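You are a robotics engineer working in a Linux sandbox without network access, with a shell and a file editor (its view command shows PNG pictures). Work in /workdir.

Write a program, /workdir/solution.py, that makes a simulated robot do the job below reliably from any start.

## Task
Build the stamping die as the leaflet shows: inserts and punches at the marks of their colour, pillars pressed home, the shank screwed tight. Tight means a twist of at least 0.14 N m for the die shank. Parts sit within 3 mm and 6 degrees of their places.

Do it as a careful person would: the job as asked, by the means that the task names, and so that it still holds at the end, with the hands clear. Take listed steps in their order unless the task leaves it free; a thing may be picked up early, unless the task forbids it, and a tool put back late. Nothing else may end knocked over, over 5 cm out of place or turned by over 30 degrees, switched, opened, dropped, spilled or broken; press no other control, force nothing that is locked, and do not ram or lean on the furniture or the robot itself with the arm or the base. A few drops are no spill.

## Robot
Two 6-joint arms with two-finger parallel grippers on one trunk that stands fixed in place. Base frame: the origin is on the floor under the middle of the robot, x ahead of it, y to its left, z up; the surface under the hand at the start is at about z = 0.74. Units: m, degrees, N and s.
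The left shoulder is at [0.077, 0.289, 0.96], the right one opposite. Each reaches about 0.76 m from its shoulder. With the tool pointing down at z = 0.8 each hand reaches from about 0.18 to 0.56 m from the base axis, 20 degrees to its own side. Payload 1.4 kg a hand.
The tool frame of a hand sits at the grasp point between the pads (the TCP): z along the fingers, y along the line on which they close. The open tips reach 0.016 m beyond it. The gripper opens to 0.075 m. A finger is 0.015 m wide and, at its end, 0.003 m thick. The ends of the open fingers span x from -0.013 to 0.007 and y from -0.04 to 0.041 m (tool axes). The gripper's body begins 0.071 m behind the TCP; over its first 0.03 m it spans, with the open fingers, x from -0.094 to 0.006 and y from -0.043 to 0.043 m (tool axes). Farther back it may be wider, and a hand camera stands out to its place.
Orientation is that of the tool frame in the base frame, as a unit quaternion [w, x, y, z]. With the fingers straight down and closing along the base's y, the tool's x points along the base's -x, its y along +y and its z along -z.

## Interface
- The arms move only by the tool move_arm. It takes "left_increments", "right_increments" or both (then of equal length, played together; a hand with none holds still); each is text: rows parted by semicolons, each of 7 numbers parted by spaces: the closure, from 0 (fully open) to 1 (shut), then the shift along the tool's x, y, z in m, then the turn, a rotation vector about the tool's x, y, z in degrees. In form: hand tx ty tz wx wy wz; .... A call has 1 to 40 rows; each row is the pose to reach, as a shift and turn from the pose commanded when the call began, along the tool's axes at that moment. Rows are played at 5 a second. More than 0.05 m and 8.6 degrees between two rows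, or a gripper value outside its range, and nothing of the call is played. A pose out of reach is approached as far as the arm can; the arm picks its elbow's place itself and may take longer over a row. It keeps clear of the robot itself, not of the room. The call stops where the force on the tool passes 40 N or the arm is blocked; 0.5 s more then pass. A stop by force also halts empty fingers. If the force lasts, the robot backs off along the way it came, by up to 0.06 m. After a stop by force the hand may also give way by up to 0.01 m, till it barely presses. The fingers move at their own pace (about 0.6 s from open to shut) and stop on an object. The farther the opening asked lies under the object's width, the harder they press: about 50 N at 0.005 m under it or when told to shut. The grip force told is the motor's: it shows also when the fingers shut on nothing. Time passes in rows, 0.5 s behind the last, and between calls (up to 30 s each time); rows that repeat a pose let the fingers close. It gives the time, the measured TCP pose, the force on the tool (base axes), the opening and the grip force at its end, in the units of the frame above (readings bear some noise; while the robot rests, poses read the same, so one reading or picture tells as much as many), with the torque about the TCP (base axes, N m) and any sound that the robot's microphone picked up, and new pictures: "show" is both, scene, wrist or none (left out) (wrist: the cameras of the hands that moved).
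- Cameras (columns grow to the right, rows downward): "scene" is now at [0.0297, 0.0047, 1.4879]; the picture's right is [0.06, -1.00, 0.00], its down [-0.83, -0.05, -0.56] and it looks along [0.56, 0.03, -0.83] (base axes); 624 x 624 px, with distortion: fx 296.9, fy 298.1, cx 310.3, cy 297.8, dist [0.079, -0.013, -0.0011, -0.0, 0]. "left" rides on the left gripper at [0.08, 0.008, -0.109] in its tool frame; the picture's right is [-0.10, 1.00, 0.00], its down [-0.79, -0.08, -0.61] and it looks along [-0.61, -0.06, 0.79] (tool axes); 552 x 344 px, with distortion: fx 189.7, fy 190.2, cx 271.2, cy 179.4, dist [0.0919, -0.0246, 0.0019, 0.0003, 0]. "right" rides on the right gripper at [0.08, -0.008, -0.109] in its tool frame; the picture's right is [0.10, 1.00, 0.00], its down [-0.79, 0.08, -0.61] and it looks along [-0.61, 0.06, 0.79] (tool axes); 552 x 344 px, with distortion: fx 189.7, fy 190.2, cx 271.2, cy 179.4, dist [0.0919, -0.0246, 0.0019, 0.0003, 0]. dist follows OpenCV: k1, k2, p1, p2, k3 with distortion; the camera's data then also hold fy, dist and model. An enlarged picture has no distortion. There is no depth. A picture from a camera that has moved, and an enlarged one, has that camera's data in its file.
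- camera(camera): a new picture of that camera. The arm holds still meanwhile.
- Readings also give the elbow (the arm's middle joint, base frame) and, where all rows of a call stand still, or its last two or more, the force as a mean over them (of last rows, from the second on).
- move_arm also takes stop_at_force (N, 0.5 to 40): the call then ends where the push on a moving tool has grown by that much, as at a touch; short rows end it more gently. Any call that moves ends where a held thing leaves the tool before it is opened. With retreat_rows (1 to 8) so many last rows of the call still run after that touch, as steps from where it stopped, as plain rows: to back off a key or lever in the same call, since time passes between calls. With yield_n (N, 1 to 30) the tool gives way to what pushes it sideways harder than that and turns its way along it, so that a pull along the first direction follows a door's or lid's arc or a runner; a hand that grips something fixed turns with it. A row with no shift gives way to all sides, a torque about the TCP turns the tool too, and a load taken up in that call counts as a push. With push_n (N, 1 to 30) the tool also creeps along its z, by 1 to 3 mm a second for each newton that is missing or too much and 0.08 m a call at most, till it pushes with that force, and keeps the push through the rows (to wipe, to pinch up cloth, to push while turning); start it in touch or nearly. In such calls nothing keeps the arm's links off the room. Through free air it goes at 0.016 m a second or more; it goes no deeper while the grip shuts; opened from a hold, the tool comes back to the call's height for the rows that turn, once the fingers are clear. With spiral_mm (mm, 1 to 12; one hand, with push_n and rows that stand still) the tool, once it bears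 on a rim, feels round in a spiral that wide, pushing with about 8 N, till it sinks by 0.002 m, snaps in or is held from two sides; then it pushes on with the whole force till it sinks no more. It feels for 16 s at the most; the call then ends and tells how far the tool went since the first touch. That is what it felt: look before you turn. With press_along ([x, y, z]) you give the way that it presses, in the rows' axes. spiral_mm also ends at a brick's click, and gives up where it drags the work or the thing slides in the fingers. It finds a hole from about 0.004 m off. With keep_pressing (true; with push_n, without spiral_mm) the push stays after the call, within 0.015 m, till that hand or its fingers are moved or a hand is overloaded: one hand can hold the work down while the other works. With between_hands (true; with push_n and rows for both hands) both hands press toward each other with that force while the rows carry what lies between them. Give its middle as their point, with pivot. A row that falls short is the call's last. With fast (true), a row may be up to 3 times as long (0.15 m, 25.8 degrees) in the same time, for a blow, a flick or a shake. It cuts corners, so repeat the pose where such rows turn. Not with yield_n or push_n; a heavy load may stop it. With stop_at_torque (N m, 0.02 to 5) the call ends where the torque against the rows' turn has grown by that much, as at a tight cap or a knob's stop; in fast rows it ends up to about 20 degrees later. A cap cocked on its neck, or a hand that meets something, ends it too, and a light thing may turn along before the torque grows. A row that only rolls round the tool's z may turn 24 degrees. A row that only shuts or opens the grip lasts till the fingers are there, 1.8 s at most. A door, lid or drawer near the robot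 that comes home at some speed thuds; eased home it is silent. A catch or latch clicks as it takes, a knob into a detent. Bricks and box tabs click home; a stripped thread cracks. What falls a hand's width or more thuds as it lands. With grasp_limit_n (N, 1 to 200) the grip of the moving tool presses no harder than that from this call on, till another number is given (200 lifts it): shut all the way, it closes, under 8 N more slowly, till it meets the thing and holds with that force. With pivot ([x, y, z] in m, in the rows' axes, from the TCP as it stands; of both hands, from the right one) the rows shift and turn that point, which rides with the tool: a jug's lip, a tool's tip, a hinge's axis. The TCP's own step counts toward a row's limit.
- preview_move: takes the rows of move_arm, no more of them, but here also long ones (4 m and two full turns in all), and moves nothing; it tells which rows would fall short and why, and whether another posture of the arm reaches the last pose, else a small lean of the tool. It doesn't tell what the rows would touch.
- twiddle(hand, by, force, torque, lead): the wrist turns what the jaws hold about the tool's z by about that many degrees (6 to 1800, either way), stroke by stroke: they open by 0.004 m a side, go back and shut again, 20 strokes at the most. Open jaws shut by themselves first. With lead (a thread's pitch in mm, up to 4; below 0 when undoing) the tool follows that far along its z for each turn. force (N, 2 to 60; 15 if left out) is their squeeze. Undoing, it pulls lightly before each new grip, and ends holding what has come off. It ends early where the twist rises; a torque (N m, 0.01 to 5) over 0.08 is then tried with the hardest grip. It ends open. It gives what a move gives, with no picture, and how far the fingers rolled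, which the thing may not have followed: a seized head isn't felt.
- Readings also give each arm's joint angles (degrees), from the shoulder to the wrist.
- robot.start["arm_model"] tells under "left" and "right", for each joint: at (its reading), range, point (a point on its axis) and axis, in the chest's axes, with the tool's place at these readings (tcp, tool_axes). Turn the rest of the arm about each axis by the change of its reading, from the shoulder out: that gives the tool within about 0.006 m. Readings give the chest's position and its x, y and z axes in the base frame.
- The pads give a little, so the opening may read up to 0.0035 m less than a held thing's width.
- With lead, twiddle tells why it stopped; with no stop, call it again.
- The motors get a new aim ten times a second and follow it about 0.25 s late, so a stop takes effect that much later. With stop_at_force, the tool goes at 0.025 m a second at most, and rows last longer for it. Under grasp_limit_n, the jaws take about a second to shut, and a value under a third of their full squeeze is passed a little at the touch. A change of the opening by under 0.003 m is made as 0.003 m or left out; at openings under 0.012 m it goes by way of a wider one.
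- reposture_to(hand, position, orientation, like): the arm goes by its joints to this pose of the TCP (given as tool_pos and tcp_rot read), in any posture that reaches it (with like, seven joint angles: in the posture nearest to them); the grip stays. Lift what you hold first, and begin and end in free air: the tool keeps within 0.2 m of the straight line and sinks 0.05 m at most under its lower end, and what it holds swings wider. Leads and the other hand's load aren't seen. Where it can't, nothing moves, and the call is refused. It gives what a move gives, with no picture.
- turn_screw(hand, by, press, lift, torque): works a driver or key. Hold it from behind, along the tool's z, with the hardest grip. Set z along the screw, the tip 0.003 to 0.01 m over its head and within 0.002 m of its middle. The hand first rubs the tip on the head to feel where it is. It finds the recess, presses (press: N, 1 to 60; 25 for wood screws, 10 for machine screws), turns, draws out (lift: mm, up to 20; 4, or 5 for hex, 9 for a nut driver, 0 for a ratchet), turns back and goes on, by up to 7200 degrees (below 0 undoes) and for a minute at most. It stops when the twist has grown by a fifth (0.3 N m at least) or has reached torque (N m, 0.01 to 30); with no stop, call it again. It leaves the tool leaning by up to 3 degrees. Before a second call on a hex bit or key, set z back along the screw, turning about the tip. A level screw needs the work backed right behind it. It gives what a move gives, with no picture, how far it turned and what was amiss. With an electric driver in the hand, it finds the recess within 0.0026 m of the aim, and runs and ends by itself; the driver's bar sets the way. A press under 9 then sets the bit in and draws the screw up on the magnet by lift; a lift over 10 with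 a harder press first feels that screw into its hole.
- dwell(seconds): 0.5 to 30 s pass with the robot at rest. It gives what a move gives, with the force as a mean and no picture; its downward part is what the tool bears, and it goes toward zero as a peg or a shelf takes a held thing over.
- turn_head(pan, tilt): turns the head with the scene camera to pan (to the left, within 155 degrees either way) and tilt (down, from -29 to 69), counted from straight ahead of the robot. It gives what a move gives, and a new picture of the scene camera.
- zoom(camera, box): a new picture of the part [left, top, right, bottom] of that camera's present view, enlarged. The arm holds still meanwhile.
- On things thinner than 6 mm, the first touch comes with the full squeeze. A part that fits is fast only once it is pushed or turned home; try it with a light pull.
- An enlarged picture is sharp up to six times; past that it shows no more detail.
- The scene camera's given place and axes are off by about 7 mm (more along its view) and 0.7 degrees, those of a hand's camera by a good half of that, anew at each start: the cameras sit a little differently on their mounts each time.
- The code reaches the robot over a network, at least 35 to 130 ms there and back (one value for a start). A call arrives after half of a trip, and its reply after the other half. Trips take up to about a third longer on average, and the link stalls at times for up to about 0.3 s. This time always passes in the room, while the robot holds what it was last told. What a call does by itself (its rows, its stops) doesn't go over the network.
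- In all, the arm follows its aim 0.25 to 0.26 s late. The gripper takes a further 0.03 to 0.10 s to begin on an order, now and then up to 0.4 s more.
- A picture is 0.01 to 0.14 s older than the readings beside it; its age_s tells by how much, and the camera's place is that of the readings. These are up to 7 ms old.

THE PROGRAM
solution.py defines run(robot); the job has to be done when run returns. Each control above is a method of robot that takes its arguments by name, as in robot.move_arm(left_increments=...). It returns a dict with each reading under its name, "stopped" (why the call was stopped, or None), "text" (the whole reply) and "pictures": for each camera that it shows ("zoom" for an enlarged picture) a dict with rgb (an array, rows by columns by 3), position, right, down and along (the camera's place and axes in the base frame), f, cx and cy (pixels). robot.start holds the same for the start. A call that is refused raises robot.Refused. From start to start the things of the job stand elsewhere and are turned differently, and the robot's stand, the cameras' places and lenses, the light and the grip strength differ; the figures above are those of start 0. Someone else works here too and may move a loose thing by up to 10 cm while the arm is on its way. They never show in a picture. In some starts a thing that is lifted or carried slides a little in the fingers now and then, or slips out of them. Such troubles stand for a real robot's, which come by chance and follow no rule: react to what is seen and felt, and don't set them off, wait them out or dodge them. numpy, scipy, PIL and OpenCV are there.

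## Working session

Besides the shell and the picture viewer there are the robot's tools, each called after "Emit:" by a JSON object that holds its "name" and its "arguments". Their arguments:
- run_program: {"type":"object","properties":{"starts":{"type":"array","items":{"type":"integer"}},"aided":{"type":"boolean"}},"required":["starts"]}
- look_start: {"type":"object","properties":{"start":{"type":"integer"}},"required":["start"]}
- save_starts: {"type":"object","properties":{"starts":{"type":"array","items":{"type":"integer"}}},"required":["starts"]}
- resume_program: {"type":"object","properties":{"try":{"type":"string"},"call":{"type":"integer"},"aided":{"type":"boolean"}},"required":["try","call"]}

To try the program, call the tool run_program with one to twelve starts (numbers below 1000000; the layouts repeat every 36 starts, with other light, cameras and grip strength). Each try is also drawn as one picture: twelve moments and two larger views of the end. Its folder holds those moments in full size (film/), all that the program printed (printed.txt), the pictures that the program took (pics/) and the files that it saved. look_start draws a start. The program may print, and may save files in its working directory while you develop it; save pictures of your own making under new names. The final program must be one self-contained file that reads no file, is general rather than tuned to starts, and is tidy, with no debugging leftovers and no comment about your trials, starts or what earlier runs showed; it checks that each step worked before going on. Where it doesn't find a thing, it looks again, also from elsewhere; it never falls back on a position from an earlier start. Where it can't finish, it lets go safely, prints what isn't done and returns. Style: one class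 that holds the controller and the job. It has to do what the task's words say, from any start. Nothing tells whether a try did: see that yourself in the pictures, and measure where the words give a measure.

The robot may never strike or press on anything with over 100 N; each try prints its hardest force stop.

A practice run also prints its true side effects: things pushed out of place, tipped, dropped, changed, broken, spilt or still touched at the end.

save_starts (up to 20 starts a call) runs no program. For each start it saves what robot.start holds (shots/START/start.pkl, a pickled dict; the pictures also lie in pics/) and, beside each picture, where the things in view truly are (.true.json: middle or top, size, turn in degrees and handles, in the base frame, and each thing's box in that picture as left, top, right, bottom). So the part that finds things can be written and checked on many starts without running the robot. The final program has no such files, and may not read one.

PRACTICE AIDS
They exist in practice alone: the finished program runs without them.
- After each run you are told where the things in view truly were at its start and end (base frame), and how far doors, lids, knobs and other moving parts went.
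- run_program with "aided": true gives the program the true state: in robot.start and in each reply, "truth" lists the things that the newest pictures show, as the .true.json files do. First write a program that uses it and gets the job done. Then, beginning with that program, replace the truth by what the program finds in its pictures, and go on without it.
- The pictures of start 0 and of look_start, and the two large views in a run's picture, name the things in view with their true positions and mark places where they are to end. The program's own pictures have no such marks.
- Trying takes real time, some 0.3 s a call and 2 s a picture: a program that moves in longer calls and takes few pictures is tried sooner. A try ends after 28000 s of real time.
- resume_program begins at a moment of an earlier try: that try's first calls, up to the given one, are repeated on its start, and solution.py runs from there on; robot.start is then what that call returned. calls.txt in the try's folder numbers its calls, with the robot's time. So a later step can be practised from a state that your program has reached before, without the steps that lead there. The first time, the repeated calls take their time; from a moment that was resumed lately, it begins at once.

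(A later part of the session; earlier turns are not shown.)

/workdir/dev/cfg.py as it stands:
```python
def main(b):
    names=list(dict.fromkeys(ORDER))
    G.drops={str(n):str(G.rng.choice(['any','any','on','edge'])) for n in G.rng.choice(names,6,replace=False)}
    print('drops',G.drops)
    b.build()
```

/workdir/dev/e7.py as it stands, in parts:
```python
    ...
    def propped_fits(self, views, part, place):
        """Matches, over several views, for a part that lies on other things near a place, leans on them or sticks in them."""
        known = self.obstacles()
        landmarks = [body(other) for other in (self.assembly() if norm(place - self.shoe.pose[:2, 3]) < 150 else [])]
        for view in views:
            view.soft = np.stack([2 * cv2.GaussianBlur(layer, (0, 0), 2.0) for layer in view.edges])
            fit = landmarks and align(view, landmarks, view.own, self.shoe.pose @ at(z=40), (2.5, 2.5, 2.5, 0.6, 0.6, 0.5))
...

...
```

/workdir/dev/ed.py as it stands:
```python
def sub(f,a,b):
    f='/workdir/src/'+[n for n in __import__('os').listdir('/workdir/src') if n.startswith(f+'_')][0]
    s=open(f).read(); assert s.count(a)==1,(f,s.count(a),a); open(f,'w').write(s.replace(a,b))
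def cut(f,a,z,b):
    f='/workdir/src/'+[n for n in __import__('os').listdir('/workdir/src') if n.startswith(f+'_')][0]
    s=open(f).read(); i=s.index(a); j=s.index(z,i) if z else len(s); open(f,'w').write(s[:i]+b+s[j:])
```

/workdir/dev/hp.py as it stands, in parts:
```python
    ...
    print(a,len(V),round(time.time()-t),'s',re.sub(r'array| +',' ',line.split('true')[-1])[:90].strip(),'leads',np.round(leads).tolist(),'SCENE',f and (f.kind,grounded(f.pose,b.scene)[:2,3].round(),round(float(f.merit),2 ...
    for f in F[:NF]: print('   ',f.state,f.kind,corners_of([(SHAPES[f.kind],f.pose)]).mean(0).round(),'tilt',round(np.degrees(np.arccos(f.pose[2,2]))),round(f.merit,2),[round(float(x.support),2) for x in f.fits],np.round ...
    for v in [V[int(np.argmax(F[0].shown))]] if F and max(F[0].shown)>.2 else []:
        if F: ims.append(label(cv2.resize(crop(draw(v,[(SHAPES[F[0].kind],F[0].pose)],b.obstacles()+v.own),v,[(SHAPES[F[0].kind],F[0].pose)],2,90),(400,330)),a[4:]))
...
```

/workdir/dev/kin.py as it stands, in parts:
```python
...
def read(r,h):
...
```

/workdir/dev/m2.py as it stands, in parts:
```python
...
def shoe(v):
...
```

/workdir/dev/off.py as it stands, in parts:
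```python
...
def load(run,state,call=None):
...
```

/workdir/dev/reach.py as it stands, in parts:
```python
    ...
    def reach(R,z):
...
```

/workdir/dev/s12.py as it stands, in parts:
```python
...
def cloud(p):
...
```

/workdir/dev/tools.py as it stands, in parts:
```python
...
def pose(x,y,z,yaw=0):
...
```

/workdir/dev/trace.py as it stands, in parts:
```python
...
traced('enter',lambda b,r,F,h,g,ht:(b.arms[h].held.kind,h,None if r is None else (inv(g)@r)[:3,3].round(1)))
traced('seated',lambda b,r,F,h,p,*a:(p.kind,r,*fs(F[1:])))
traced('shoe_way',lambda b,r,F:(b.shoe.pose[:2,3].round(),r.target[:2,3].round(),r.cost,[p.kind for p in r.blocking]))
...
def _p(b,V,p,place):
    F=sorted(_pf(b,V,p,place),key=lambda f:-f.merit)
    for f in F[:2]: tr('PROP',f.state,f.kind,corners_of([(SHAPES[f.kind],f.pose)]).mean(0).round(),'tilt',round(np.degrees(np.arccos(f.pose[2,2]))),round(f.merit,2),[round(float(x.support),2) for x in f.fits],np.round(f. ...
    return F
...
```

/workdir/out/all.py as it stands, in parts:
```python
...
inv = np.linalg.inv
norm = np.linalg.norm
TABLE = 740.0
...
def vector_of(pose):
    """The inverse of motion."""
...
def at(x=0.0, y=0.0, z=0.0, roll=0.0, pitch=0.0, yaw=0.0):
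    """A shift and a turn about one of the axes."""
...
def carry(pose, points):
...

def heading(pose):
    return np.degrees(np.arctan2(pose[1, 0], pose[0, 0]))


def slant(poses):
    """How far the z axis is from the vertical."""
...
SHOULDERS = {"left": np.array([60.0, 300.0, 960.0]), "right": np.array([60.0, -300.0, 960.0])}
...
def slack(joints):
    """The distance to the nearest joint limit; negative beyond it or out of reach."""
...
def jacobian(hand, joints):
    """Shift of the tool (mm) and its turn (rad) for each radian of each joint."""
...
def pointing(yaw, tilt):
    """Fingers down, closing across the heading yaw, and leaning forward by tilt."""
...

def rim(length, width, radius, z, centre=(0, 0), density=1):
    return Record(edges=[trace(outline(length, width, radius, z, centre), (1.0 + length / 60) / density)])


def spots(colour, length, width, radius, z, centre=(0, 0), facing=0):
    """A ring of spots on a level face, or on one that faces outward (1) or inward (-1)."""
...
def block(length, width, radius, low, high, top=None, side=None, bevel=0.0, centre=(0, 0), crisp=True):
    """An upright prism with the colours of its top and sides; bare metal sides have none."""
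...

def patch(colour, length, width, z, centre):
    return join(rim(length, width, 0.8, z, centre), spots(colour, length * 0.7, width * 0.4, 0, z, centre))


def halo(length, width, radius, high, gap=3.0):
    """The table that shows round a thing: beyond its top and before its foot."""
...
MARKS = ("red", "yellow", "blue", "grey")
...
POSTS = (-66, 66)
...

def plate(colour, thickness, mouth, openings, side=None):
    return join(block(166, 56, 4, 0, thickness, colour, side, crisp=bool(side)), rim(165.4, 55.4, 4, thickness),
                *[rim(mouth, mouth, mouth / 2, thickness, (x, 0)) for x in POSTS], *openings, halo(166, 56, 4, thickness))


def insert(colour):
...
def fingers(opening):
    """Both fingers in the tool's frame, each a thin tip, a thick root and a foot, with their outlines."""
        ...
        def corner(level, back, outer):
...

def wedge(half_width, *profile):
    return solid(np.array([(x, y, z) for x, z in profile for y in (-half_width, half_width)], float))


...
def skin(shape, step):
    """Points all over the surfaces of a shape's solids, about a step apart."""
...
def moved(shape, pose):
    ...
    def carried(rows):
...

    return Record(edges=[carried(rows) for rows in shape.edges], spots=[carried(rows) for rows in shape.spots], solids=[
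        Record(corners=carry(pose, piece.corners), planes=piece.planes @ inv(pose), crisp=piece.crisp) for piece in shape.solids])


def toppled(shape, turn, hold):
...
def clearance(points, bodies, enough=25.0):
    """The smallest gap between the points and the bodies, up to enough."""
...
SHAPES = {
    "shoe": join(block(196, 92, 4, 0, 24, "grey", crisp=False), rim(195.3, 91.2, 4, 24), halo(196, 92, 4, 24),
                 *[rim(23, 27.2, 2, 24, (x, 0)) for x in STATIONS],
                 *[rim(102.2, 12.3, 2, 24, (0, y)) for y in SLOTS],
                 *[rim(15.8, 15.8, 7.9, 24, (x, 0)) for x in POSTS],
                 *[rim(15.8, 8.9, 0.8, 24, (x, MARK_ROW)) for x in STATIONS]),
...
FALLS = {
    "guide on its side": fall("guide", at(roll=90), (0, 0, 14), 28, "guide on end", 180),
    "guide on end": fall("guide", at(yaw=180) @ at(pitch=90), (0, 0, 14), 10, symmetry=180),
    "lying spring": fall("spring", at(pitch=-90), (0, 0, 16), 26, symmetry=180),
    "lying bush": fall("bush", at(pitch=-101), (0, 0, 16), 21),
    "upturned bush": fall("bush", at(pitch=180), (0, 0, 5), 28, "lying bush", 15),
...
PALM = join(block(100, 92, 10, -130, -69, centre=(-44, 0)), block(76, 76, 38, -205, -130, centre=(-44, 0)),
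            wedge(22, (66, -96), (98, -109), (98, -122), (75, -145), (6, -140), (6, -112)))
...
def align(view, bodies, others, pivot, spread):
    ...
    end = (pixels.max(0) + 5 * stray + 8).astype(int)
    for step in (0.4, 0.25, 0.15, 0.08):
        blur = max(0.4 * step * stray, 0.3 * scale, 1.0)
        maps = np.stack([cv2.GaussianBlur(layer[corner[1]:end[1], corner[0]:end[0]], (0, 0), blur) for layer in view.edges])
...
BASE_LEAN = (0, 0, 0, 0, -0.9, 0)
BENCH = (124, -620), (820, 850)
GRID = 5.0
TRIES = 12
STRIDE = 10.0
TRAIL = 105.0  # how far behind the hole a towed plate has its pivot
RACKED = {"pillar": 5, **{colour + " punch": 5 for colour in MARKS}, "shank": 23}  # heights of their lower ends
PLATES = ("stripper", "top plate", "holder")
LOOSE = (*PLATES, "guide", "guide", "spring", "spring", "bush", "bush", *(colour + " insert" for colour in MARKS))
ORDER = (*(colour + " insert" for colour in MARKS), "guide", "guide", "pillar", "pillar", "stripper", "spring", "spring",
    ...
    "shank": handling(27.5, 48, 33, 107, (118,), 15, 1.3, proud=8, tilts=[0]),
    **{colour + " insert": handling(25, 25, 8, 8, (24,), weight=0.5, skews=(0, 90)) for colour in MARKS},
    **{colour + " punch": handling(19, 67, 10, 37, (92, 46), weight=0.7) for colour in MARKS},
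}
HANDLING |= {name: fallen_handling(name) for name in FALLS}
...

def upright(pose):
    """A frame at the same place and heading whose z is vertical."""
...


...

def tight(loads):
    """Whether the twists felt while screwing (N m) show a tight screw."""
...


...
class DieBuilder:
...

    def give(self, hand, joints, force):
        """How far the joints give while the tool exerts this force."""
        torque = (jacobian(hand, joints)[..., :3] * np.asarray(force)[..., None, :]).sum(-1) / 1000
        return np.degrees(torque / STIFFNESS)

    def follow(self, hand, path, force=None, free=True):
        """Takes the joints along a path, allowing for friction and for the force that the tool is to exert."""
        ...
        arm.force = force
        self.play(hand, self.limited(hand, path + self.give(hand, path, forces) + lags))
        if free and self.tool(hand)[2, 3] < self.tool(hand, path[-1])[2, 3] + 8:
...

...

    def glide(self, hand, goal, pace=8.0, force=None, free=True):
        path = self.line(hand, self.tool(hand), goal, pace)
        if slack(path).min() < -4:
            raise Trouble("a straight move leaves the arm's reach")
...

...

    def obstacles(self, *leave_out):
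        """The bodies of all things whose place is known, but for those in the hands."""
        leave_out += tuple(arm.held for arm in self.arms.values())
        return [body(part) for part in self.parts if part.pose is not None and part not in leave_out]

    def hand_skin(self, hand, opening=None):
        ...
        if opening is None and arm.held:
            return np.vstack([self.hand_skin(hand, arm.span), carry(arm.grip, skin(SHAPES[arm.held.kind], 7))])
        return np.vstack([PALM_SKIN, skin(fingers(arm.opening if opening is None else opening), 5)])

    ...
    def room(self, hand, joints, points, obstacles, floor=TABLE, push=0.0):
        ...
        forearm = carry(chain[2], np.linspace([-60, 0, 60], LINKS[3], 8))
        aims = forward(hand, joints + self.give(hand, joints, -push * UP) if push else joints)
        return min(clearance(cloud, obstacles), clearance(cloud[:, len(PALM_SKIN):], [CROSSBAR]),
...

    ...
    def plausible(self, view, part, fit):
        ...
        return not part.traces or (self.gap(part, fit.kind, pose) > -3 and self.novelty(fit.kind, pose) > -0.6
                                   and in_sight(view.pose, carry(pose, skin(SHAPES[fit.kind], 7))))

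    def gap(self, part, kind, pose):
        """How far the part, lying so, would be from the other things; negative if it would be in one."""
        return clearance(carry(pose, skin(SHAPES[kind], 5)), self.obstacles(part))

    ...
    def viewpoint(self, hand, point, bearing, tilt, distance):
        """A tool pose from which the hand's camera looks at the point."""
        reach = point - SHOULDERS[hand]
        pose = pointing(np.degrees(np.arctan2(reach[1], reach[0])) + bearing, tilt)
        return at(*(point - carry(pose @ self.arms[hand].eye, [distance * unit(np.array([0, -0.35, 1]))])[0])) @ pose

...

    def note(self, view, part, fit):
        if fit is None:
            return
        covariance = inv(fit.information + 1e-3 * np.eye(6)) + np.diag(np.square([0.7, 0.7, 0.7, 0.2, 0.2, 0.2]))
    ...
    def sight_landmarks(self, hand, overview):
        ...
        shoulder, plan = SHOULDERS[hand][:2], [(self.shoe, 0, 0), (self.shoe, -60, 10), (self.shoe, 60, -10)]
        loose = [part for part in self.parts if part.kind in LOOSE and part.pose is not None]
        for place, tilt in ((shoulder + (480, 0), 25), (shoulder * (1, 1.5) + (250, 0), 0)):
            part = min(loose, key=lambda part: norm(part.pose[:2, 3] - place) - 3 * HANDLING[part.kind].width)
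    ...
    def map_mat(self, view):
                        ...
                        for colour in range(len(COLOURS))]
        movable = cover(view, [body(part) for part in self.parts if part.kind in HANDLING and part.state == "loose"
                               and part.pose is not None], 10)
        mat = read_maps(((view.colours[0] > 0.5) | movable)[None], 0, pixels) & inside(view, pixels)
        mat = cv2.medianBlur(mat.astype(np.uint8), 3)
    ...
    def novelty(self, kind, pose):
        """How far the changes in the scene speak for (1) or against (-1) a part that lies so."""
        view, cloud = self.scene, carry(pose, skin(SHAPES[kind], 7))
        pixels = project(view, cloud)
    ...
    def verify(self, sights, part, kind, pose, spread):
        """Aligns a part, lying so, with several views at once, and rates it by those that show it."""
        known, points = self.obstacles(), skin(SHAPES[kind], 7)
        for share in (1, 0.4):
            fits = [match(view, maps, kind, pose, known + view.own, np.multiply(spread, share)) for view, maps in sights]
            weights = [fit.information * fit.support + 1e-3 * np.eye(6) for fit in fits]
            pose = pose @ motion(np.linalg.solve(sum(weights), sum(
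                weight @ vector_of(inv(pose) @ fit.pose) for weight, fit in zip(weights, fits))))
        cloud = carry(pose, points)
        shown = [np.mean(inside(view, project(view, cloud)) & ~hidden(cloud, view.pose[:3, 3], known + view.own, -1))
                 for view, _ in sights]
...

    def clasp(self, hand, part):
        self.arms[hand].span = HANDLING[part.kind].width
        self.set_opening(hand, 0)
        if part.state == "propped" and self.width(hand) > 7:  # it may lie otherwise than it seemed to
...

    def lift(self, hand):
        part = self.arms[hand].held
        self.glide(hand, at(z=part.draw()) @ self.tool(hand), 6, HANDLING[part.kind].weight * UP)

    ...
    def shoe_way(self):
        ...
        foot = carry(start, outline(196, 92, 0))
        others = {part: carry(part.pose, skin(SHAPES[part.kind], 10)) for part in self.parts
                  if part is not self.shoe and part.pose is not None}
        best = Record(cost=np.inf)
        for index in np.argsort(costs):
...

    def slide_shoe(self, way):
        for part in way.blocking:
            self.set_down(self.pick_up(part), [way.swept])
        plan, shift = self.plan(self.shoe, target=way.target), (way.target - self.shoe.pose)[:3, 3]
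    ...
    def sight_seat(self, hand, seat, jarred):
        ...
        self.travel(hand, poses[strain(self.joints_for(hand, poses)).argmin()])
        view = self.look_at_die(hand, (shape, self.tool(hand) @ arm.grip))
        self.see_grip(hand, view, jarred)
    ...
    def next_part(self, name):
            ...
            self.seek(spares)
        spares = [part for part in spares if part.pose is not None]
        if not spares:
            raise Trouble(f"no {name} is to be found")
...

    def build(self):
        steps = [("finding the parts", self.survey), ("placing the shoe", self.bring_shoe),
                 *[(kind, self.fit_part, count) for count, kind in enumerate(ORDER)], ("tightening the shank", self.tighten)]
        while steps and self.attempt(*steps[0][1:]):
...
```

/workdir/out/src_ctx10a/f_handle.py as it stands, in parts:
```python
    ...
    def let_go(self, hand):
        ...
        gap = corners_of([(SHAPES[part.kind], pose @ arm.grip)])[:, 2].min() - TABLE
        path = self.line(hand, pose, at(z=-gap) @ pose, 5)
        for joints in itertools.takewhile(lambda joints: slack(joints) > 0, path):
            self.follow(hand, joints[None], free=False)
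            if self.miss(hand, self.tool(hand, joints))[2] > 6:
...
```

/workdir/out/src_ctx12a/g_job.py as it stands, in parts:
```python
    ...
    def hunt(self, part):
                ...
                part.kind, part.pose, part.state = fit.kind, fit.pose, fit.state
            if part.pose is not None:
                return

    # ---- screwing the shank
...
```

```bash
cd /workdir; dev/tg 055_start121 581 700 170 | grep -E "TROUBLE|take|DROP|hunt|shove|PROP|review|plan_pick" | head -12; cat > /tmp/t3.py <<'E'
import sys,time; sys.path.insert(0,'/workdir/dev')
from off import *
b=load('055_start121',627); print(b.shoe.pose[:3,3],heading(b.shoe.pose))
for p in b.parts:
    if p.name=='red punch': print(p.kind,p.state,p.pose,p.traces)
E
python3 /tmp/t3.py
```

```text
[587 t1089 f578] review [] [] [-0.1 -1.1 0.2 -0.4 0.3 -0.1] s0.71 2
[597 t1111 f579] DROP red punch on [277. 24. 848.] die [-41. -7. 108.]
[597 t1111 f579] TROUBLE injected drop.
[606 t1126 f595] review [] [('red punch on its face', ([215., 29.]))] [ 0. 0. 0.2 -0.4 0.3 0. ] s0.71 16
[606 t1126 f595] plan_pickup red punch on its face twist_for None
[606 t1126 f595] !! shove the red punch cannot be reached
[606 t1126 f595] TROUBLE the red punch cannot be reached.
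[609 t1126 f609] review ['red punch on its face'] [] [-0. 0.1 0.2 -0.4 0.3 0. ] s0.71 14
[614 t1152 f613] seated fmt TypeError('<lambda>() takes 6 positional arguments but 7 were given')
[621 t1166 f721] PROP propped red punch on its side [214. 41. 753.] tilt 11 1.64 [0.6, 0.59, 0.67] [1. 1. 1.]
[621 t1166 f721] PROP loose red punch on its side [213. 40. 749.] tilt 0 1.64 [0.61, 0.51, 0.54] [1. 1. 1.]
[621 t1166 f721] hunt red punch on its side propped [212. 29. 743.] 112 true [(([220., 56., 748.]), 86, 621)]
[278.83  65.48 740.  ] 77.9667033512527
red punch on its side loose None [array([276.92,  24.69]), array([214.84,  28.85]), array([270.85,  25.45]), array([212.15,  28.69])]
```

```bash
cd /workdir; python3 dev/lib.py; awk 'length>120' out/all.py | wc -l; awk 'length>125' out/all.py | wc -l; python3 -m pyflakes out/all.py 2>&1 | head; python3 - <<'E'
import ast,re,collections
s=open('/workdir/out/all.py').read(); t=ast.parse(s)
names=[n.name for n in ast.walk(t) if isinstance(n,(ast.FunctionDef,ast.ClassDef))]+[x.id for n in t.body if isinstance(n,ast.Assign) for y in n.targets for x in ast.walk(y) if isinstance(x,ast.Name)]
print('once',[n for n in names if len(re.findall(r'\b'+n+r'\b',s))<2])
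kw=collections.Counter(k.arg for n in ast.walk(t) if isinstance(n,ast.Call) and getattr(n.func,'id','')=='Record' for k in n.keywords)
ld={n.attr for n in ast.walk(t) if isinstance(n,ast.Attribute) and isinstance(n.ctx,ast.Load)}
st={n.attr for n in ast.walk(t) if isinstance(n,ast.Attribute) and isinstance(n.ctx,ast.Store)}
print('fields never read',[k for k in set(kw)|st if k and k not in ld])
for f in ast.walk(t):
    if isinstance(f,ast.FunctionDef):
        L={n.id for n in ast.walk(f) if isinstance(n,ast.Name) and isinstance(n.ctx,ast.Load)}
        S={n.id for n in ast.walk(f) if isinstance(n,ast.Name) and isinstance(n.ctx,ast.Store)}|{a.arg for a in f.args.args}
        u=S-L-{'_'}
        if u: print(f.name,u)
print('no doc',[f.name for f in ast.walk(t) if isinstance(f,ast.FunctionDef) and not ast.get_docstring(f) and f.end_lineno-f.lineno>5])
E
awk 'length>120{print NR": "$0}' out/all.py | cut -c1-175
```

```text
41
12
python3.13: No module named pyflakes
once ['run']
fields never read ['shown', 'fits']
give {'self'}
shoves {'self'}
no doc ['__init__', 'clasp', 'slide_shoe', 'build', 'misfits']
218:                 *[rim(mouth, mouth, mouth / 2, thickness, (x, 0)) for x in POSTS], *openings, halo(166, 56, 4, thickness))
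280:         Record(corners=carry(pose, piece.corners), planes=piece.planes @ inv(pose), crisp=piece.crisp) for piece in shape.solids])
325:     "rack": join(block(294, 30, 1.5, 4, RACK_TOP, "grey", "grey", bevel=0.5), block(294, 46, 2, 0, 4), halo(294, 46, 2, 4)),
365:         f"upturned {mark} insert": fall(f"{mark} insert", at(pitch=180), (0, 0, 10), 25, f"{mark} insert on its face", 180),
370: HEADINGS = {"leaflet": range(-40, 41, 5), "rack": range(-120, -59, 5), "shoe": range(0, 360, 15), "spring": [0], "bush": [0],
534:         maps = np.stack([cv2.GaussianBlur(layer[corner[1]:end[1], corner[0]:end[0]], (0, 0), blur) for layer in view.edges])
658:         if not rests or all(np.abs(vector_of(inv(pose) @ seeds[index]) / [1, 1, 1, 4, 4, 4]).max() > 4 for _, pose in found):
674: HOPS = ((0, 0), (1.7, 0), (-1.7, 0), (0, 1.3), (0, -1.3), (3.4, 0), (-3.4, 0), (2, 1.5), (2, -1.5), (-2, 1.5), (-2, -1.5))
689: ORDER = (*(colour + " insert" for colour in MARKS), "guide", "guide", "pillar", "pillar", "stripper", "spring", "spring",
777:     """A thing on the bench; its state is fixed, loose, propped on other things, racked, stuck short of its seat, or fitted.
846:         self.parts = [Part("leaflet", state="fixed"), Part("rack", state="fixed"), *(Part(kind) for kind in ("shoe", *LOOSE))]
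984:             lengths = np.cumsum([0] + [np.abs((b - a) * [1, 1, 0.8, 0.6, 0.6, 0.6]).max() + 1e-3 for a, b in zip(stops, stops[1:])])
996:                    clearance(forearm, obstacles, 65) - 40, clearance(carry(aims, HULL), [TRUNK]) + min(self.failures, 3),
1067:             own = [(shape, self.tool(camera, source)) for shape in (fingers(self.width(camera)), Record(solids=PALM.solids[:1]))]
1088:         """The best match for a part on the table between two corners; after trouble also for the ways it may have fallen."""
1101:             guesses = [(kind, pose) for kind, pose in guesses if part.pose is None or pose[:3, 0] @ part.pose[:3, 0] > 0]
1111:         if fit.kind in FALLS and self.clutter is not None and read_bench(self.clutter[main_colour(fit.kind)], pose[:3, 3]):
1266:         """Maps where each colour shows on things that are none of the job's, and how far each place is from the mat's edge."""
1299:             if part.pose is not None and not part.just_seen and (part.state == "propped" or not self.confirm(view, part)):
1306:         """Maps where the scene is as it was while no part was lost (-1), and where it has changed for no known reason (1)."""
1307:         now = Record(smooth=view.smooth, things=[(part.kind, part.pose) for part in self.parts if part.pose is not None])
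1333:         ground = point * [1, 1, 0] + [(x, y, TABLE + 12) for x in range(-60, 61, 4) for y in range(-60, 61, 4) if np.hypot(x, y) < 60]
1396:         cloud = np.vstack([carry(pose, skin(shape, 10)) for shape, pose in self.obstacles() if shape is not SHAPES["leaflet"]])
1397:         return np.array([cloud[norm(cloud[:, :2] - place[:2], axis=1) < radius, 2].max(initial=TABLE) for place in places])
1425:         for other in sorted((other for other in self.parts if other.pose is not None), key=lambda other: other.pose[2, 3]):
1443:             fits = [match(view, maps, kind, pose, known + view.own, np.multiply(spread, share)) for view, maps in sights]
1453:         if kind in part.kinds() and abs(pose[2, 3] - TABLE) < 8 and slant(pose) < 8 and self.gap(part, kind, levelled(pose)) > -2:
1482:         costs = strain(joints).max(1) + min(self.failures, 2) * self.random.random(len(stops))  # a new try goes another way
1506:             bound = sum(strain(self.joints_for(hand, stops)).max(1).min() for stops in (takes, leaves)) / (1 + (target is None))
1507:             plans.append(Record(hand=hand, takes=takes, leaves=leaves, poses=poses, cost=(tilt / 35) ** 2, bound=bound, twist=at()))
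1653:                 options = [k for k in np.flatnonzero(strain(self.joints_for(hand, stops)).max(1) < 2.5) if suits(places[k])]
1673:                     towed.append(at(*(towed[0][:3, 3] + length * way), yaw=np.degrees(np.arctan2(drawbar[1], drawbar[0]))))
1684:         """The shortest shove to where the part can be gripped: the tool in the part's frame, its shift, the part's end."""
1777:             self.see_grip(hand, self.look(hand, corners_of([(SHAPES[part.kind], self.tool(hand) @ arm.grip)]), 30), True)
1801:         """As a last resort, lowers the held part over free ground until it rests on something, and opens the fingers."""
1809:         for joints in itertools.takewhile(lambda joints: slack(joints) > 0, self.line(hand, pose, at(z=-gap) @ pose, 5)):
1830:         costs = sum(np.maximum(excess, 0) ** 2 for excess in ((right - 415) / 15, (left - 440) / 30, (295 - spots[:, 0]) / 20))
2016:         return at(POSTS[fitted] if ORDER.count(kind) == 2 else self.stations.get(kind.split()[0], 0), 0, HANDLING[kind].seat)
2063:         """Whether a lost part, thought to be at a place that is near its seat, is seen at that seat or stuck above it."""
2083:         """Looks again at stuck parts, hunts the wanted or, after trouble, all lost ones, and clears propped ones away."""
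2203:                  *[(kind, self.fit_part, count) for count, kind in enumerate(ORDER)], ("tightening the shank", self.tighten)]
```

```bash
cd /workdir; cp -r src out/src_ctx14b; cat > dev/e19.py <<'E'
from ed import *
sub('b','''                *[rim(mouth, mouth, mouth / 2, thickness, (x, 0)) for x in POSTS], *openings, halo(166, 56, 4, thickness))''',
'''                *[rim(mouth, mouth, mouth / 2, thickness, (x, 0)) for x in POSTS], *openings,
                halo(166, 56, 4, thickness))''')
sub('b','''    return Record(edges=[carried(rows) for rows in shape.edges], spots=[carried(rows) for rows in shape.spots], solids=[
        Record(corners=carry(pose, piece.corners), planes=piece.planes @ inv(pose), crisp=piece.crisp) for piece in shape.solids])
''','''    return Record(edges=[carried(rows) for rows in shape.edges], spots=[carried(rows) for rows in shape.spots],
                  solids=[Record(corners=carry(pose, piece.corners), planes=piece.planes @ inv(pose), crisp=piece.crisp)
                          for piece in shape.solids])
''')
sub('b','''bevel=0.5), block(294, 46, 2, 0, 4), halo(294, 46, 2, 4)),''','''bevel=0.5), block(294, 46, 2, 0, 4),
                 halo(294, 46, 2, 4)),''')
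sub('b','''(0, 0, 10), 25, f"{mark} insert on its face", 180),''','''(0, 0, 10), 25,
                                        f"{mark} insert on its face", 180),''')
sub('b','''"shoe": range(0, 360, 15), "spring": [0], "bush": [0],
            **{name''','''"shoe": range(0, 360, 15),
            "spring": [0], "bush": [0], **{name''')
sub('b','''def plate(colour, thickness, mouth, openings, side=None):
''','''def plate(colour, thickness, mouth, openings, side=None):
    """A plate with a hole of that mouth for each pillar, and its other openings."""
''')
sub('b','''def patch(colour, length, width, z, centre):
''','''def patch(colour, length, width, z, centre):
    """A painted mark on a level face."""
''')
sub('b','''def rim(length, width, radius, z, centre=(0, 0), density=1):
''','''def rim(length, width, radius, z, centre=(0, 0), density=1):
    """A level edge round a face or an opening."""
''')
sub('b','''def wedge(half_width, *profile):
''','''def wedge(half_width, *profile):
    """A solid of a profile in x and z that reaches so far to both sides."""
''')
sub('c','''        maps = np.stack([cv2.GaussianBlur(layer[corner[1]:end[1], corner[0]:end[0]], (0, 0), blur) for layer in view.edges])
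''','''        maps = np.stack([cv2.GaussianBlur(layer[window], (0, 0), blur) for layer in view.edges])
''')
sub('c','''    for step in (0.4, 0.25, 0.15, 0.08):
''','''    window = np.s_[corner[1]:end[1], corner[0]:end[0]]
    for step in (0.4, 0.25, 0.15, 0.08):
''')
sub('c','''        if not rests or all(np.abs(vector_of(inv(pose) @ seeds[index]) / [1, 1, 1, 4, 4, 4]).max() > 4 for _, pose in found):
''','''        differences = (np.abs(vector_of(inv(pose) @ seeds[index])) for _, pose in found)
        if not rests or all((difference > [4, 4, 4, 16, 16, 16]).any() for difference in differences):
''')
sub('d','''HOPS = ((0, 0), (1.7, 0), (-1.7, 0), (0, 1.3), (0, -1.3), (3.4, 0), (-3.4, 0), (2, 1.5), (2, -1.5), (-2, 1.5), (-2, -1.5))
''','''HOPS = ((0, 0), (1.7, 0), (-1.7, 0), (0, 1.3), (0, -1.3), (3.4, 0), (-3.4, 0),
        (2, 1.5), (2, -1.5), (-2, 1.5), (-2, -1.5))  # where a part that lands on a rim feels for its hole
''')
sub('d','''BENCH = (124, -620), (820, 850)
GRID = 5.0
TRIES = 12
STRIDE = 10.0
''','''BENCH = (124, -620), (820, 850)  # the corners of the area that is searched
GRID = 5.0  # the cell of a map of the bench
TRIES = 12  # how often a step is begun before the job is given up
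STRIDE = 10.0  # the step in which shoves are planned
''')
sub('d','''ORDER = (*(colour + " insert" for colour in MARKS), "guide", "guide", "pillar", "pillar", "stripper", "spring", "spring",
         "bush", "bush", "holder", *(colour + " punch" for colour in MARKS), "top plate", "shank")''',
'''ORDER = (*INSERTS, "guide", "guide", "pillar", "pillar", "stripper", "spring", "spring", "bush", "bush", "holder",
         *PUNCHES, "top plate", "shank")''')
sub('d','''RACKED = {"pillar": 5, **{colour + " punch": 5 for colour in MARKS}, "shank": 23}  # heights of their lower ends
''','''INSERTS = [colour + " insert" for colour in MARKS]
PUNCHES = [colour + " punch" for colour in MARKS]
RACKED = {"pillar": 5, **dict.fromkeys(PUNCHES, 5), "shank": 23}  # heights of their lower ends
''')
sub('d','''"bush", "bush", *(colour + " insert" for colour in MARKS))''','''"bush", "bush", *INSERTS)''')
sub('d','''    **{colour + " insert": handling(25, 25, 8, 8, (24,), weight=0.5, skews=(0, 90)) for colour in MARKS},
    **{colour + " punch": handling(19, 67, 10, 37, (92, 46), weight=0.7) for colour in MARKS},
''','''    **dict.fromkeys(INSERTS, handling(25, 25, 8, 8, (24,), weight=0.5, skews=(0, 90))),
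    **dict.fromkeys(PUNCHES, handling(19, 67, 10, 37, (92, 46), weight=0.7)),
''')
sub('d','''    """A thing on the bench; its state is fixed, loose, propped on other things, racked, stuck short of its seat, or fitted.

    Its kind''','''    """A thing on the bench.

    Its state is fixed, loose, propped on other things, racked, stuck short of its seat, or fitted.
    Its kind''')
sub('d','''Part("rack", state="fixed"), *(Part(kind) for kind in ("shoe", *LOOSE))]''','''Part("rack", state="fixed"), *map(Part, ("shoe", *LOOSE))]''')
sub('d','''            lengths = np.cumsum([0] + [np.abs((b - a) * [1, 1, 0.8, 0.6, 0.6, 0.6]).max() + 1e-3 for a, b in zip(stops, stops[1:])])
''','''            legs = np.abs(np.diff(stops, axis=0) * [1, 1, 0.8, 0.6, 0.6, 0.6]).max(1) + 1e-3
            lengths = np.cumsum([0, *legs])
''')
sub('d','''                   clearance(forearm, obstacles, 65) - 40, clearance(carry(aims, HULL), [TRUNK]) + min(self.failures, 3),
''','''                   clearance(forearm, obstacles, 65) - 40,
                   clearance(carry(aims, HULL), [TRUNK]) + min(self.failures, 3),
''')
# give() needs no state
sub('d','''    def give(self, hand, joints, force):
        """How far the joints give while the tool exerts this force."""
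        torque = (jacobian(hand, joints)[..., :3] * np.asarray(force)[..., None, :]).sum(-1) / 1000
        return np.degrees(torque / STIFFNESS)

''','')
sub('d','''def tight(loads):''','''def give(hand, joints, force):
    """How far the joints give while the tool exerts this force."""
    torque = (jacobian(hand, joints)[..., :3] * np.asarray(force)[..., None, :]).sum(-1) / 1000
    return np.degrees(torque / STIFFNESS)


def tight(loads):''')
sub('d','path + self.give(','path + give(')
sub('d','joints + self.give(','joints + give(')
sub('d','''def upright(pose):''','''def cloud_of(kind, pose, step):
    """Points all over a kind of part at a pose, about a step apart."""
    return carry(pose, skin(SHAPES[kind], step))


def upright(pose):''')
sub('d','''carry(arm.grip, skin(SHAPES[arm.held.kind], 7))''','''cloud_of(arm.held.kind, arm.grip, 7)''')
sub('d','''    def obstacles(self, *leave_out):
        """The bodies of all things whose place is known, but for those in the hands."""
        leave_out += tuple(arm.held for arm in self.arms.values())
        return [body(part) for part in self.parts if part.pose is not None and part not in leave_out]
''','''    def known(self):
        """The things whose place is known."""
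        return [part for part in self.parts if part.pose is not None]

    def obstacles(self, *leave_out):
        """The bodies of the known things, but for those in the hands."""
        leave_out += tuple(arm.held for arm in self.arms.values())
        return [body(part) for part in self.known() if part not in leave_out]

    def held_body(self, hand):
        arm = self.arms[hand]
        return SHAPES[arm.held.kind], self.tool(hand) @ arm.grip
''')
sub('d','''    def glide(self, hand, goal, pace=8.0, force=None, free=True):
''','''    def glide(self, hand, goal, pace=8.0, force=None, free=True):
        """Takes the tool straight to a pose; it is free if it touches nothing on the way."""
''')
sub('e','''            own = [(shape, self.tool(camera, source)) for shape in (fingers(self.width(camera)), Record(solids=PALM.solids[:1]))]
''','''            tool = self.tool(camera, source)
            own = [(fingers(self.width(camera)), tool), (Record(solids=PALM.solids[:1]), tool)]
''')
sub('e','''"""The best match for a part on the table between two corners; after trouble also for the ways it may have fallen."""''',
 '''"""The best match for a part on the table between two corners; after trouble it may also have fallen over."""''')
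sub('e','''            guesses = [(kind, pose) for kind, pose in guesses if part.pose is None or pose[:3, 0] @ part.pose[:3, 0] > 0]
''','''            if part.pose is not None:
                guesses = [(kind, pose) for kind, pose in guesses if pose[:3, 0] @ part.pose[:3, 0] > 0]
''')
sub('e','''        if fit.kind in FALLS and self.clutter is not None and read_bench(self.clutter[main_colour(fit.kind)], pose[:3, 3]):
''','''        if fit.kind in FALLS and self.clutter and read_bench(self.clutter[main_colour(fit.kind)], pose[:3, 3]):
''')
sub('e','carry(pose, skin(SHAPES[fit.kind], 7))','cloud_of(fit.kind, pose, 7)')
sub('e','clearance(carry(pose, skin(SHAPES[kind], 5)), self.obstacles(part))','clearance(cloud_of(kind, pose, 5), self.obstacles(part))')
sub('e','self.scene, carry(pose, skin(SHAPES[kind], 7))','self.scene, cloud_of(kind, pose, 7)')
sub('e','''"""Maps where each colour shows on things that are none of the job's, and how far each place is from the mat's edge."""''',
'''"""Maps the colours of things that are none of the job's, and how far each place is from the mat's edge."""''')
sub('e','''        movable = cover(view, [body(part) for part in self.parts if part.kind in HANDLING and part.state == "loose"
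                               and part.pose is not None], 10)
''','''        movable = cover(view, [body(part) for part in self.known() if part.state == "loose"], 10)
''')
sub('e','''            if part.pose is not None and not part.just_seen and (part.state == "propped" or not self.confirm(view, part)):
                part.lose(part.pose)
''','''            doubtful = part.pose is not None and not part.just_seen
            if doubtful and (part.state == "propped" or not self.confirm(view, part)):
                part.lose(part.pose)
''')
sub('e','''"""Maps where the scene is as it was while no part was lost (-1), and where it has changed for no known reason (1)."""''',
'''"""Maps where the scene is as it was before a part was lost (-1), and where it differs unexplained (1)."""''')
sub('e','''things=[(part.kind, part.pose) for part in self.parts if part.pose is not None])''','''things=[(part.kind, part.pose) for part in self.known()])''')
sub('e','''        ground = point * [1, 1, 0] + [(x, y, TABLE + 12) for x in range(-60, 61, 4) for y in range(-60, 61, 4) if np.hypot(x, y) < 60]
''','''        disc = [(x, y, TABLE + 12) for x, y in itertools.product(range(-60, 61, 4), repeat=2) if np.hypot(x, y) < 60]
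        ground = point * [1, 1, 0] + disc
''')
sub('e','''        cloud = np.vstack([carry(pose, skin(shape, 10)) for shape, pose in self.obstacles() if shape is not SHAPES["leaflet"]])
        return np.array([cloud[norm(cloud[:, :2] - place[:2], axis=1) < radius, 2].max(initial=TABLE) for place in places])
''','''        cloud = np.vstack([cloud_of(part.kind, part.pose, 10) for part in self.known() if part.name != "leaflet"])
        return np.array([cloud[norm(cloud[:, :2] - place[:2], axis=1) < radius, 2].max(initial=TABLE)
                         for place in places])
''')
sub('e','''sorted((other for other in self.parts if other.pose is not None), key''','''sorted(self.known(), key''')
sub('e','''        loose = [part for part in self.parts if part.kind in LOOSE and part.pose is not None]
''','''        loose = [part for part in self.known() if part.kind in LOOSE]
''')
sub('e','''        known, points = self.obstacles(), skin(SHAPES[kind], 7)
        for share in (1, 0.4):
            fits = [match(view, maps, kind, pose, known + view.own, np.multiply(spread, share)) for view, maps in sights]
''','''        known = self.obstacles()
        for leeway in np.outer((1, 0.4), spread):
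            fits = [match(view, maps, kind, pose, known + view.own, leeway) for view, maps in sights]
''')
sub('e','''        cloud = carry(pose, points)
        shown =''','''        cloud = cloud_of(kind, pose, 7)
        shown =''')
sub('e','''        if kind in part.kinds() and abs(pose[2, 3] - TABLE) < 8 and slant(pose) < 8 and self.gap(part, kind, levelled(pose)) > -2:
            return Record(kind=kind, pose=levelled(pose), state="loose", merit=merit + 0.08, fits=fits, shown=shown)
        return Record(kind=kind, pose=pose, state="propped", merit=merit, fits=fits, shown=shown)
''','''        flat = kind in part.kinds() and abs(pose[2, 3] - TABLE) < 8 and slant(pose) < 8
        if flat and self.gap(part, kind, levelled(pose)) > -2:
            return Record(kind=kind, pose=levelled(pose), state="loose", merit=merit + 0.08)
        return Record(kind=kind, pose=pose, state="propped", merit=merit)
''')
sub('e','''    def note(self, view, part, fit):
''','''    def note(self, view, part, fit):
        """Keeps a match, if there is one, as a sighting for the calibration."""
''')
sub('f','''        costs = strain(joints).max(1) + min(self.failures, 2) * self.random.random(len(stops))  # a new try goes another way
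''','''        costs = strain(joints).max(1)
        costs += min(self.failures, 2) * self.random.random(len(stops))  # a new try goes another way
''')
sub('f','''            bound = sum(strain(self.joints_for(hand, stops)).max(1).min() for stops in (takes, leaves)) / (1 + (target is None))
            plans.append(Record(hand=hand, takes=takes, leaves=leaves, poses=poses, cost=(tilt / 35) ** 2, bound=bound, twist=at()))
''','''            least = [strain(self.joints_for(hand, stops)).max(1).min() for stops in (takes, leaves)]
            plans.append(Record(hand=hand, takes=takes, leaves=leaves, poses=poses, twist=at(), cost=(tilt / 35) ** 2,
                                bound=least[0] if target is None else sum(least)))
''')
sub('f','''                options = [k for k in np.flatnonzero(strain(self.joints_for(hand, stops)).max(1) < 2.5) if suits(places[k])]
''','''                easy = np.flatnonzero(strain(self.joints_for(hand, stops)).max(1) < 2.5)
                options = [index for index in easy if suits(places[index])]
''')
sub('f','''                    towed.append(at(*(towed[0][:3, 3] + length * way), yaw=np.degrees(np.arctan2(drawbar[1], drawbar[0]))))
''','''                    towed.append(at(*(towed[0][:3, 3] + length * way), yaw=bearing_of(drawbar)))
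''')
sub('a','''def heading(pose):
    return np.degrees(np.arctan2(pose[1, 0], pose[0, 0]))
''','''def bearing_of(vector):
    return np.degrees(np.arctan2(vector[1], vector[0]))


def heading(pose):
    return bearing_of(pose[:, 0])
''')
sub('e','''        reach = point - SHOULDERS[hand]
        pose = pointing(np.degrees(np.arctan2(reach[1], reach[0])) + bearing, tilt)
''','''        pose = pointing(bearing_of(point - SHOULDERS[hand]) + bearing, tilt)
''')
sub('f','''"""The shortest shove to where the part can be gripped: the tool in the part's frame, its shift, the part's end."""''',
'''"""The shortest shove to where the part can be gripped: the tool in its frame, the shift, and where it ends."""''')
sub('f','''corners_of([(SHAPES[part.kind], self.tool(hand) @ arm.grip)]), 30), True)''','''corners_of([self.held_body(hand)]), 30), True)''')
sub('f','''"""As a last resort, lowers the held part over free ground until it rests on something, and opens the fingers."""''',
'''"""As a last resort, lowers the held part over free ground until it rests on something, and lets go."""''')
sub('f','''        for joints in itertools.takewhile(lambda joints: slack(joints) > 0, self.line(hand, pose, at(z=-gap) @ pose, 5)):
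''','''        path = self.line(hand, pose, at(z=-gap) @ pose, 5)
        for joints in itertools.takewhile(lambda joints: slack(joints) > 0, path):
''')
sub('f','''        costs = sum(np.maximum(excess, 0) ** 2 for excess in ((right - 415) / 15, (left - 440) / 30, (295 - spots[:, 0]) / 20))
''','''        excesses = (right - 415) / 15, (left - 440) / 30, (295 - spots[:, 0]) / 20
        costs = sum(np.maximum(excess, 0) ** 2 for excess in excesses)
''')
sub('f','''        others = {part: carry(part.pose, skin(SHAPES[part.kind], 10)) for part in self.parts
                  if part is not self.shoe and part.pose is not None}
''','''        others = {part: cloud_of(part.kind, part.pose, 10) for part in self.known() if part is not self.shoe}
''')
sub('f','''    def slide_shoe(self, way):
''','''    def slide_shoe(self, way):
        """Clears the way, grips the shoe by the ridge between its slots and drags it."""
''')
sub('f','''    def clasp(self, hand, part):
''','''    def clasp(self, hand, part):
        """Shuts the fingers and makes sure that they have the part."""
''')
sub('f','''    def lift(self, hand):
''','''    def lift(self, hand):
        """Draws the held part straight up until it is free."""
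''')
sub('g','''        return at(POSTS[fitted] if ORDER.count(kind) == 2 else self.stations.get(kind.split()[0], 0), 0, HANDLING[kind].seat)
''','''        along = POSTS[fitted] if ORDER.count(kind) == 2 else self.stations.get(kind.split()[0], 0)
        return at(along, 0, HANDLING[kind].seat)
''')
sub('g','''"""Whether a lost part, thought to be at a place that is near its seat, is seen at that seat or stuck above it."""''',
'''"""Whether a lost part, thought to be at a place near its seat, is seen at that seat or stuck above it."""''')
sub('g','''"""Looks again at stuck parts, hunts the wanted or, after trouble, all lost ones, and clears propped ones away."""''',
'''"""Looks again at stuck parts, hunts lost ones (without trouble only the wanted) and clears propped ones."""''')
sub('g','''self.look_at_die(hand, (shape, self.tool(hand) @ arm.grip))''','''self.look_at_die(hand, self.held_body(hand))''')
sub('g','''        spares = [part for part in spares if part.pose is not None]
''','''        spares = [part for part in spares if part.pose is not None]
''')
sub('h','''                 *[(kind, self.fit_part, count) for count, kind in enumerate(ORDER)], ("tightening the shank", self.tighten)]
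''','''                 *[(kind, self.fit_part, count) for count, kind in enumerate(ORDER)],
                 ("tightening the shank", self.tighten)]
''')
sub('h','''    def build(self):
''','''    def build(self):
        """Does the leaflet's steps in their order, clears the hands and tells what is not done."""
''')
E
cd dev && python3 e19.py && cd .. && python3 dev/lib.py && awk 'length>120{print NR": "$0}' out/all.py; sed -i "s/,round(f.merit,2),\[round(float(x.support),2) for x in f.fits\],np.round(f.shown,1))/,round(f.merit,2))/; s/traced('seated',lambda b,r,F,h,p,\*a:/traced('seated',lambda b,r,F,h,p,*a,**k:/" dev/trace.py; grep -n "PROP\|'seated'" dev/trace.py | cut -c1-220; grep -n "seated fmt" -r runs/055_start121/trace.txt | head -2
```

```text
14:traced('seated',lambda b,r,F,h,p,*a,**k:(p.kind,r,*fs(F[1:])))
82:    for f in F[:2]: tr('PROP',f.state,f.kind,corners_of([(SHAPES[f.kind],f.pose)]).mean(0).round(),'tilt',round(np.degrees(np.arccos(f.pose[2,2]))),round(f.merit,2))
568:[614 t1152 f613] seated fmt TypeError('<lambda>() takes 6 positional arguments but 7 were given')
584:[632 t1215 f739] seated fmt TypeError('<lambda>() takes 6 positional arguments but 7 were given')
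```

```bash
cd /workdir; printf 'def main(b):\n    b.build()\n' > dev/cfg.py; cat solution.py; python3 /tmp/t2.py | head -4; sed -i 's/,\[round(float(x.support),2) for x in f.fits\],np.round(f.shown,1),/,/; s/for v in \[V\[int(np.argmax(F\[0\].shown))\]\] if F and max(F\[0\].shown)>.2 else \[\]:/for v in V[1:2]:/' dev/hp.py; ls runs/055_start121/state_6*; timeout 500 python3 dev/hp.py 055_start121:609
```

```text
import sys
sys.path.insert(0, '/workdir/dev')
import harness
def run(robot):
    harness.run(robot)
055_start122 guide on its side left [498.  27.] [264. -40.] 0.9
055_start122 guide on end left [258. 303.] [444. 420.] 0.2
055_start122 lying spring left [269. 213.] [444. 200.] 0.5
055_start122 lying bush left [518.  38.] [444. 200.] 0.5
runs/055_start121/state_609.pkl
runs/055_start121/state_627.pkl
runs/055_start121/state_645.pkl
runs/055_start121/state_663.pkl
runs/055_start121/state_681.pkl
runs/055_start121/state_699.pkl
055_start121:609 3 13 s [( ([220., 56., 748.]), 86, 621)] leads [[210.0, 48.0], [277.0, 25.0], [494.0, -153.0]] SCENE None
    loose red punch on its side [213.  41. 749.] tilt 0 1.65 nov 0.93
    loose red punch on its side [213.  41. 749.] tilt 0 1.64 nov 0.93
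Traceback (most recent call last):
  File "/tmp/t2.py", line 20, in <module>
    print(run,kind,pl.hand,p.pose[:2,3].round(),r,round(time.time()-t,1),flush=True)
    ~~~~~^^^^^^^^^^^^^^^^^^^^^^^^^^^^^^^^^^^^^^^^^^^^^^^^^^^^^^^^^^^^^^^^^^^^^^^^^^^
BrokenPipeError: [Errno 32] Broken pipe
Exception ignored on flushing sys.stdout:
BrokenPipeError: [Errno 32] Broken pipe
```

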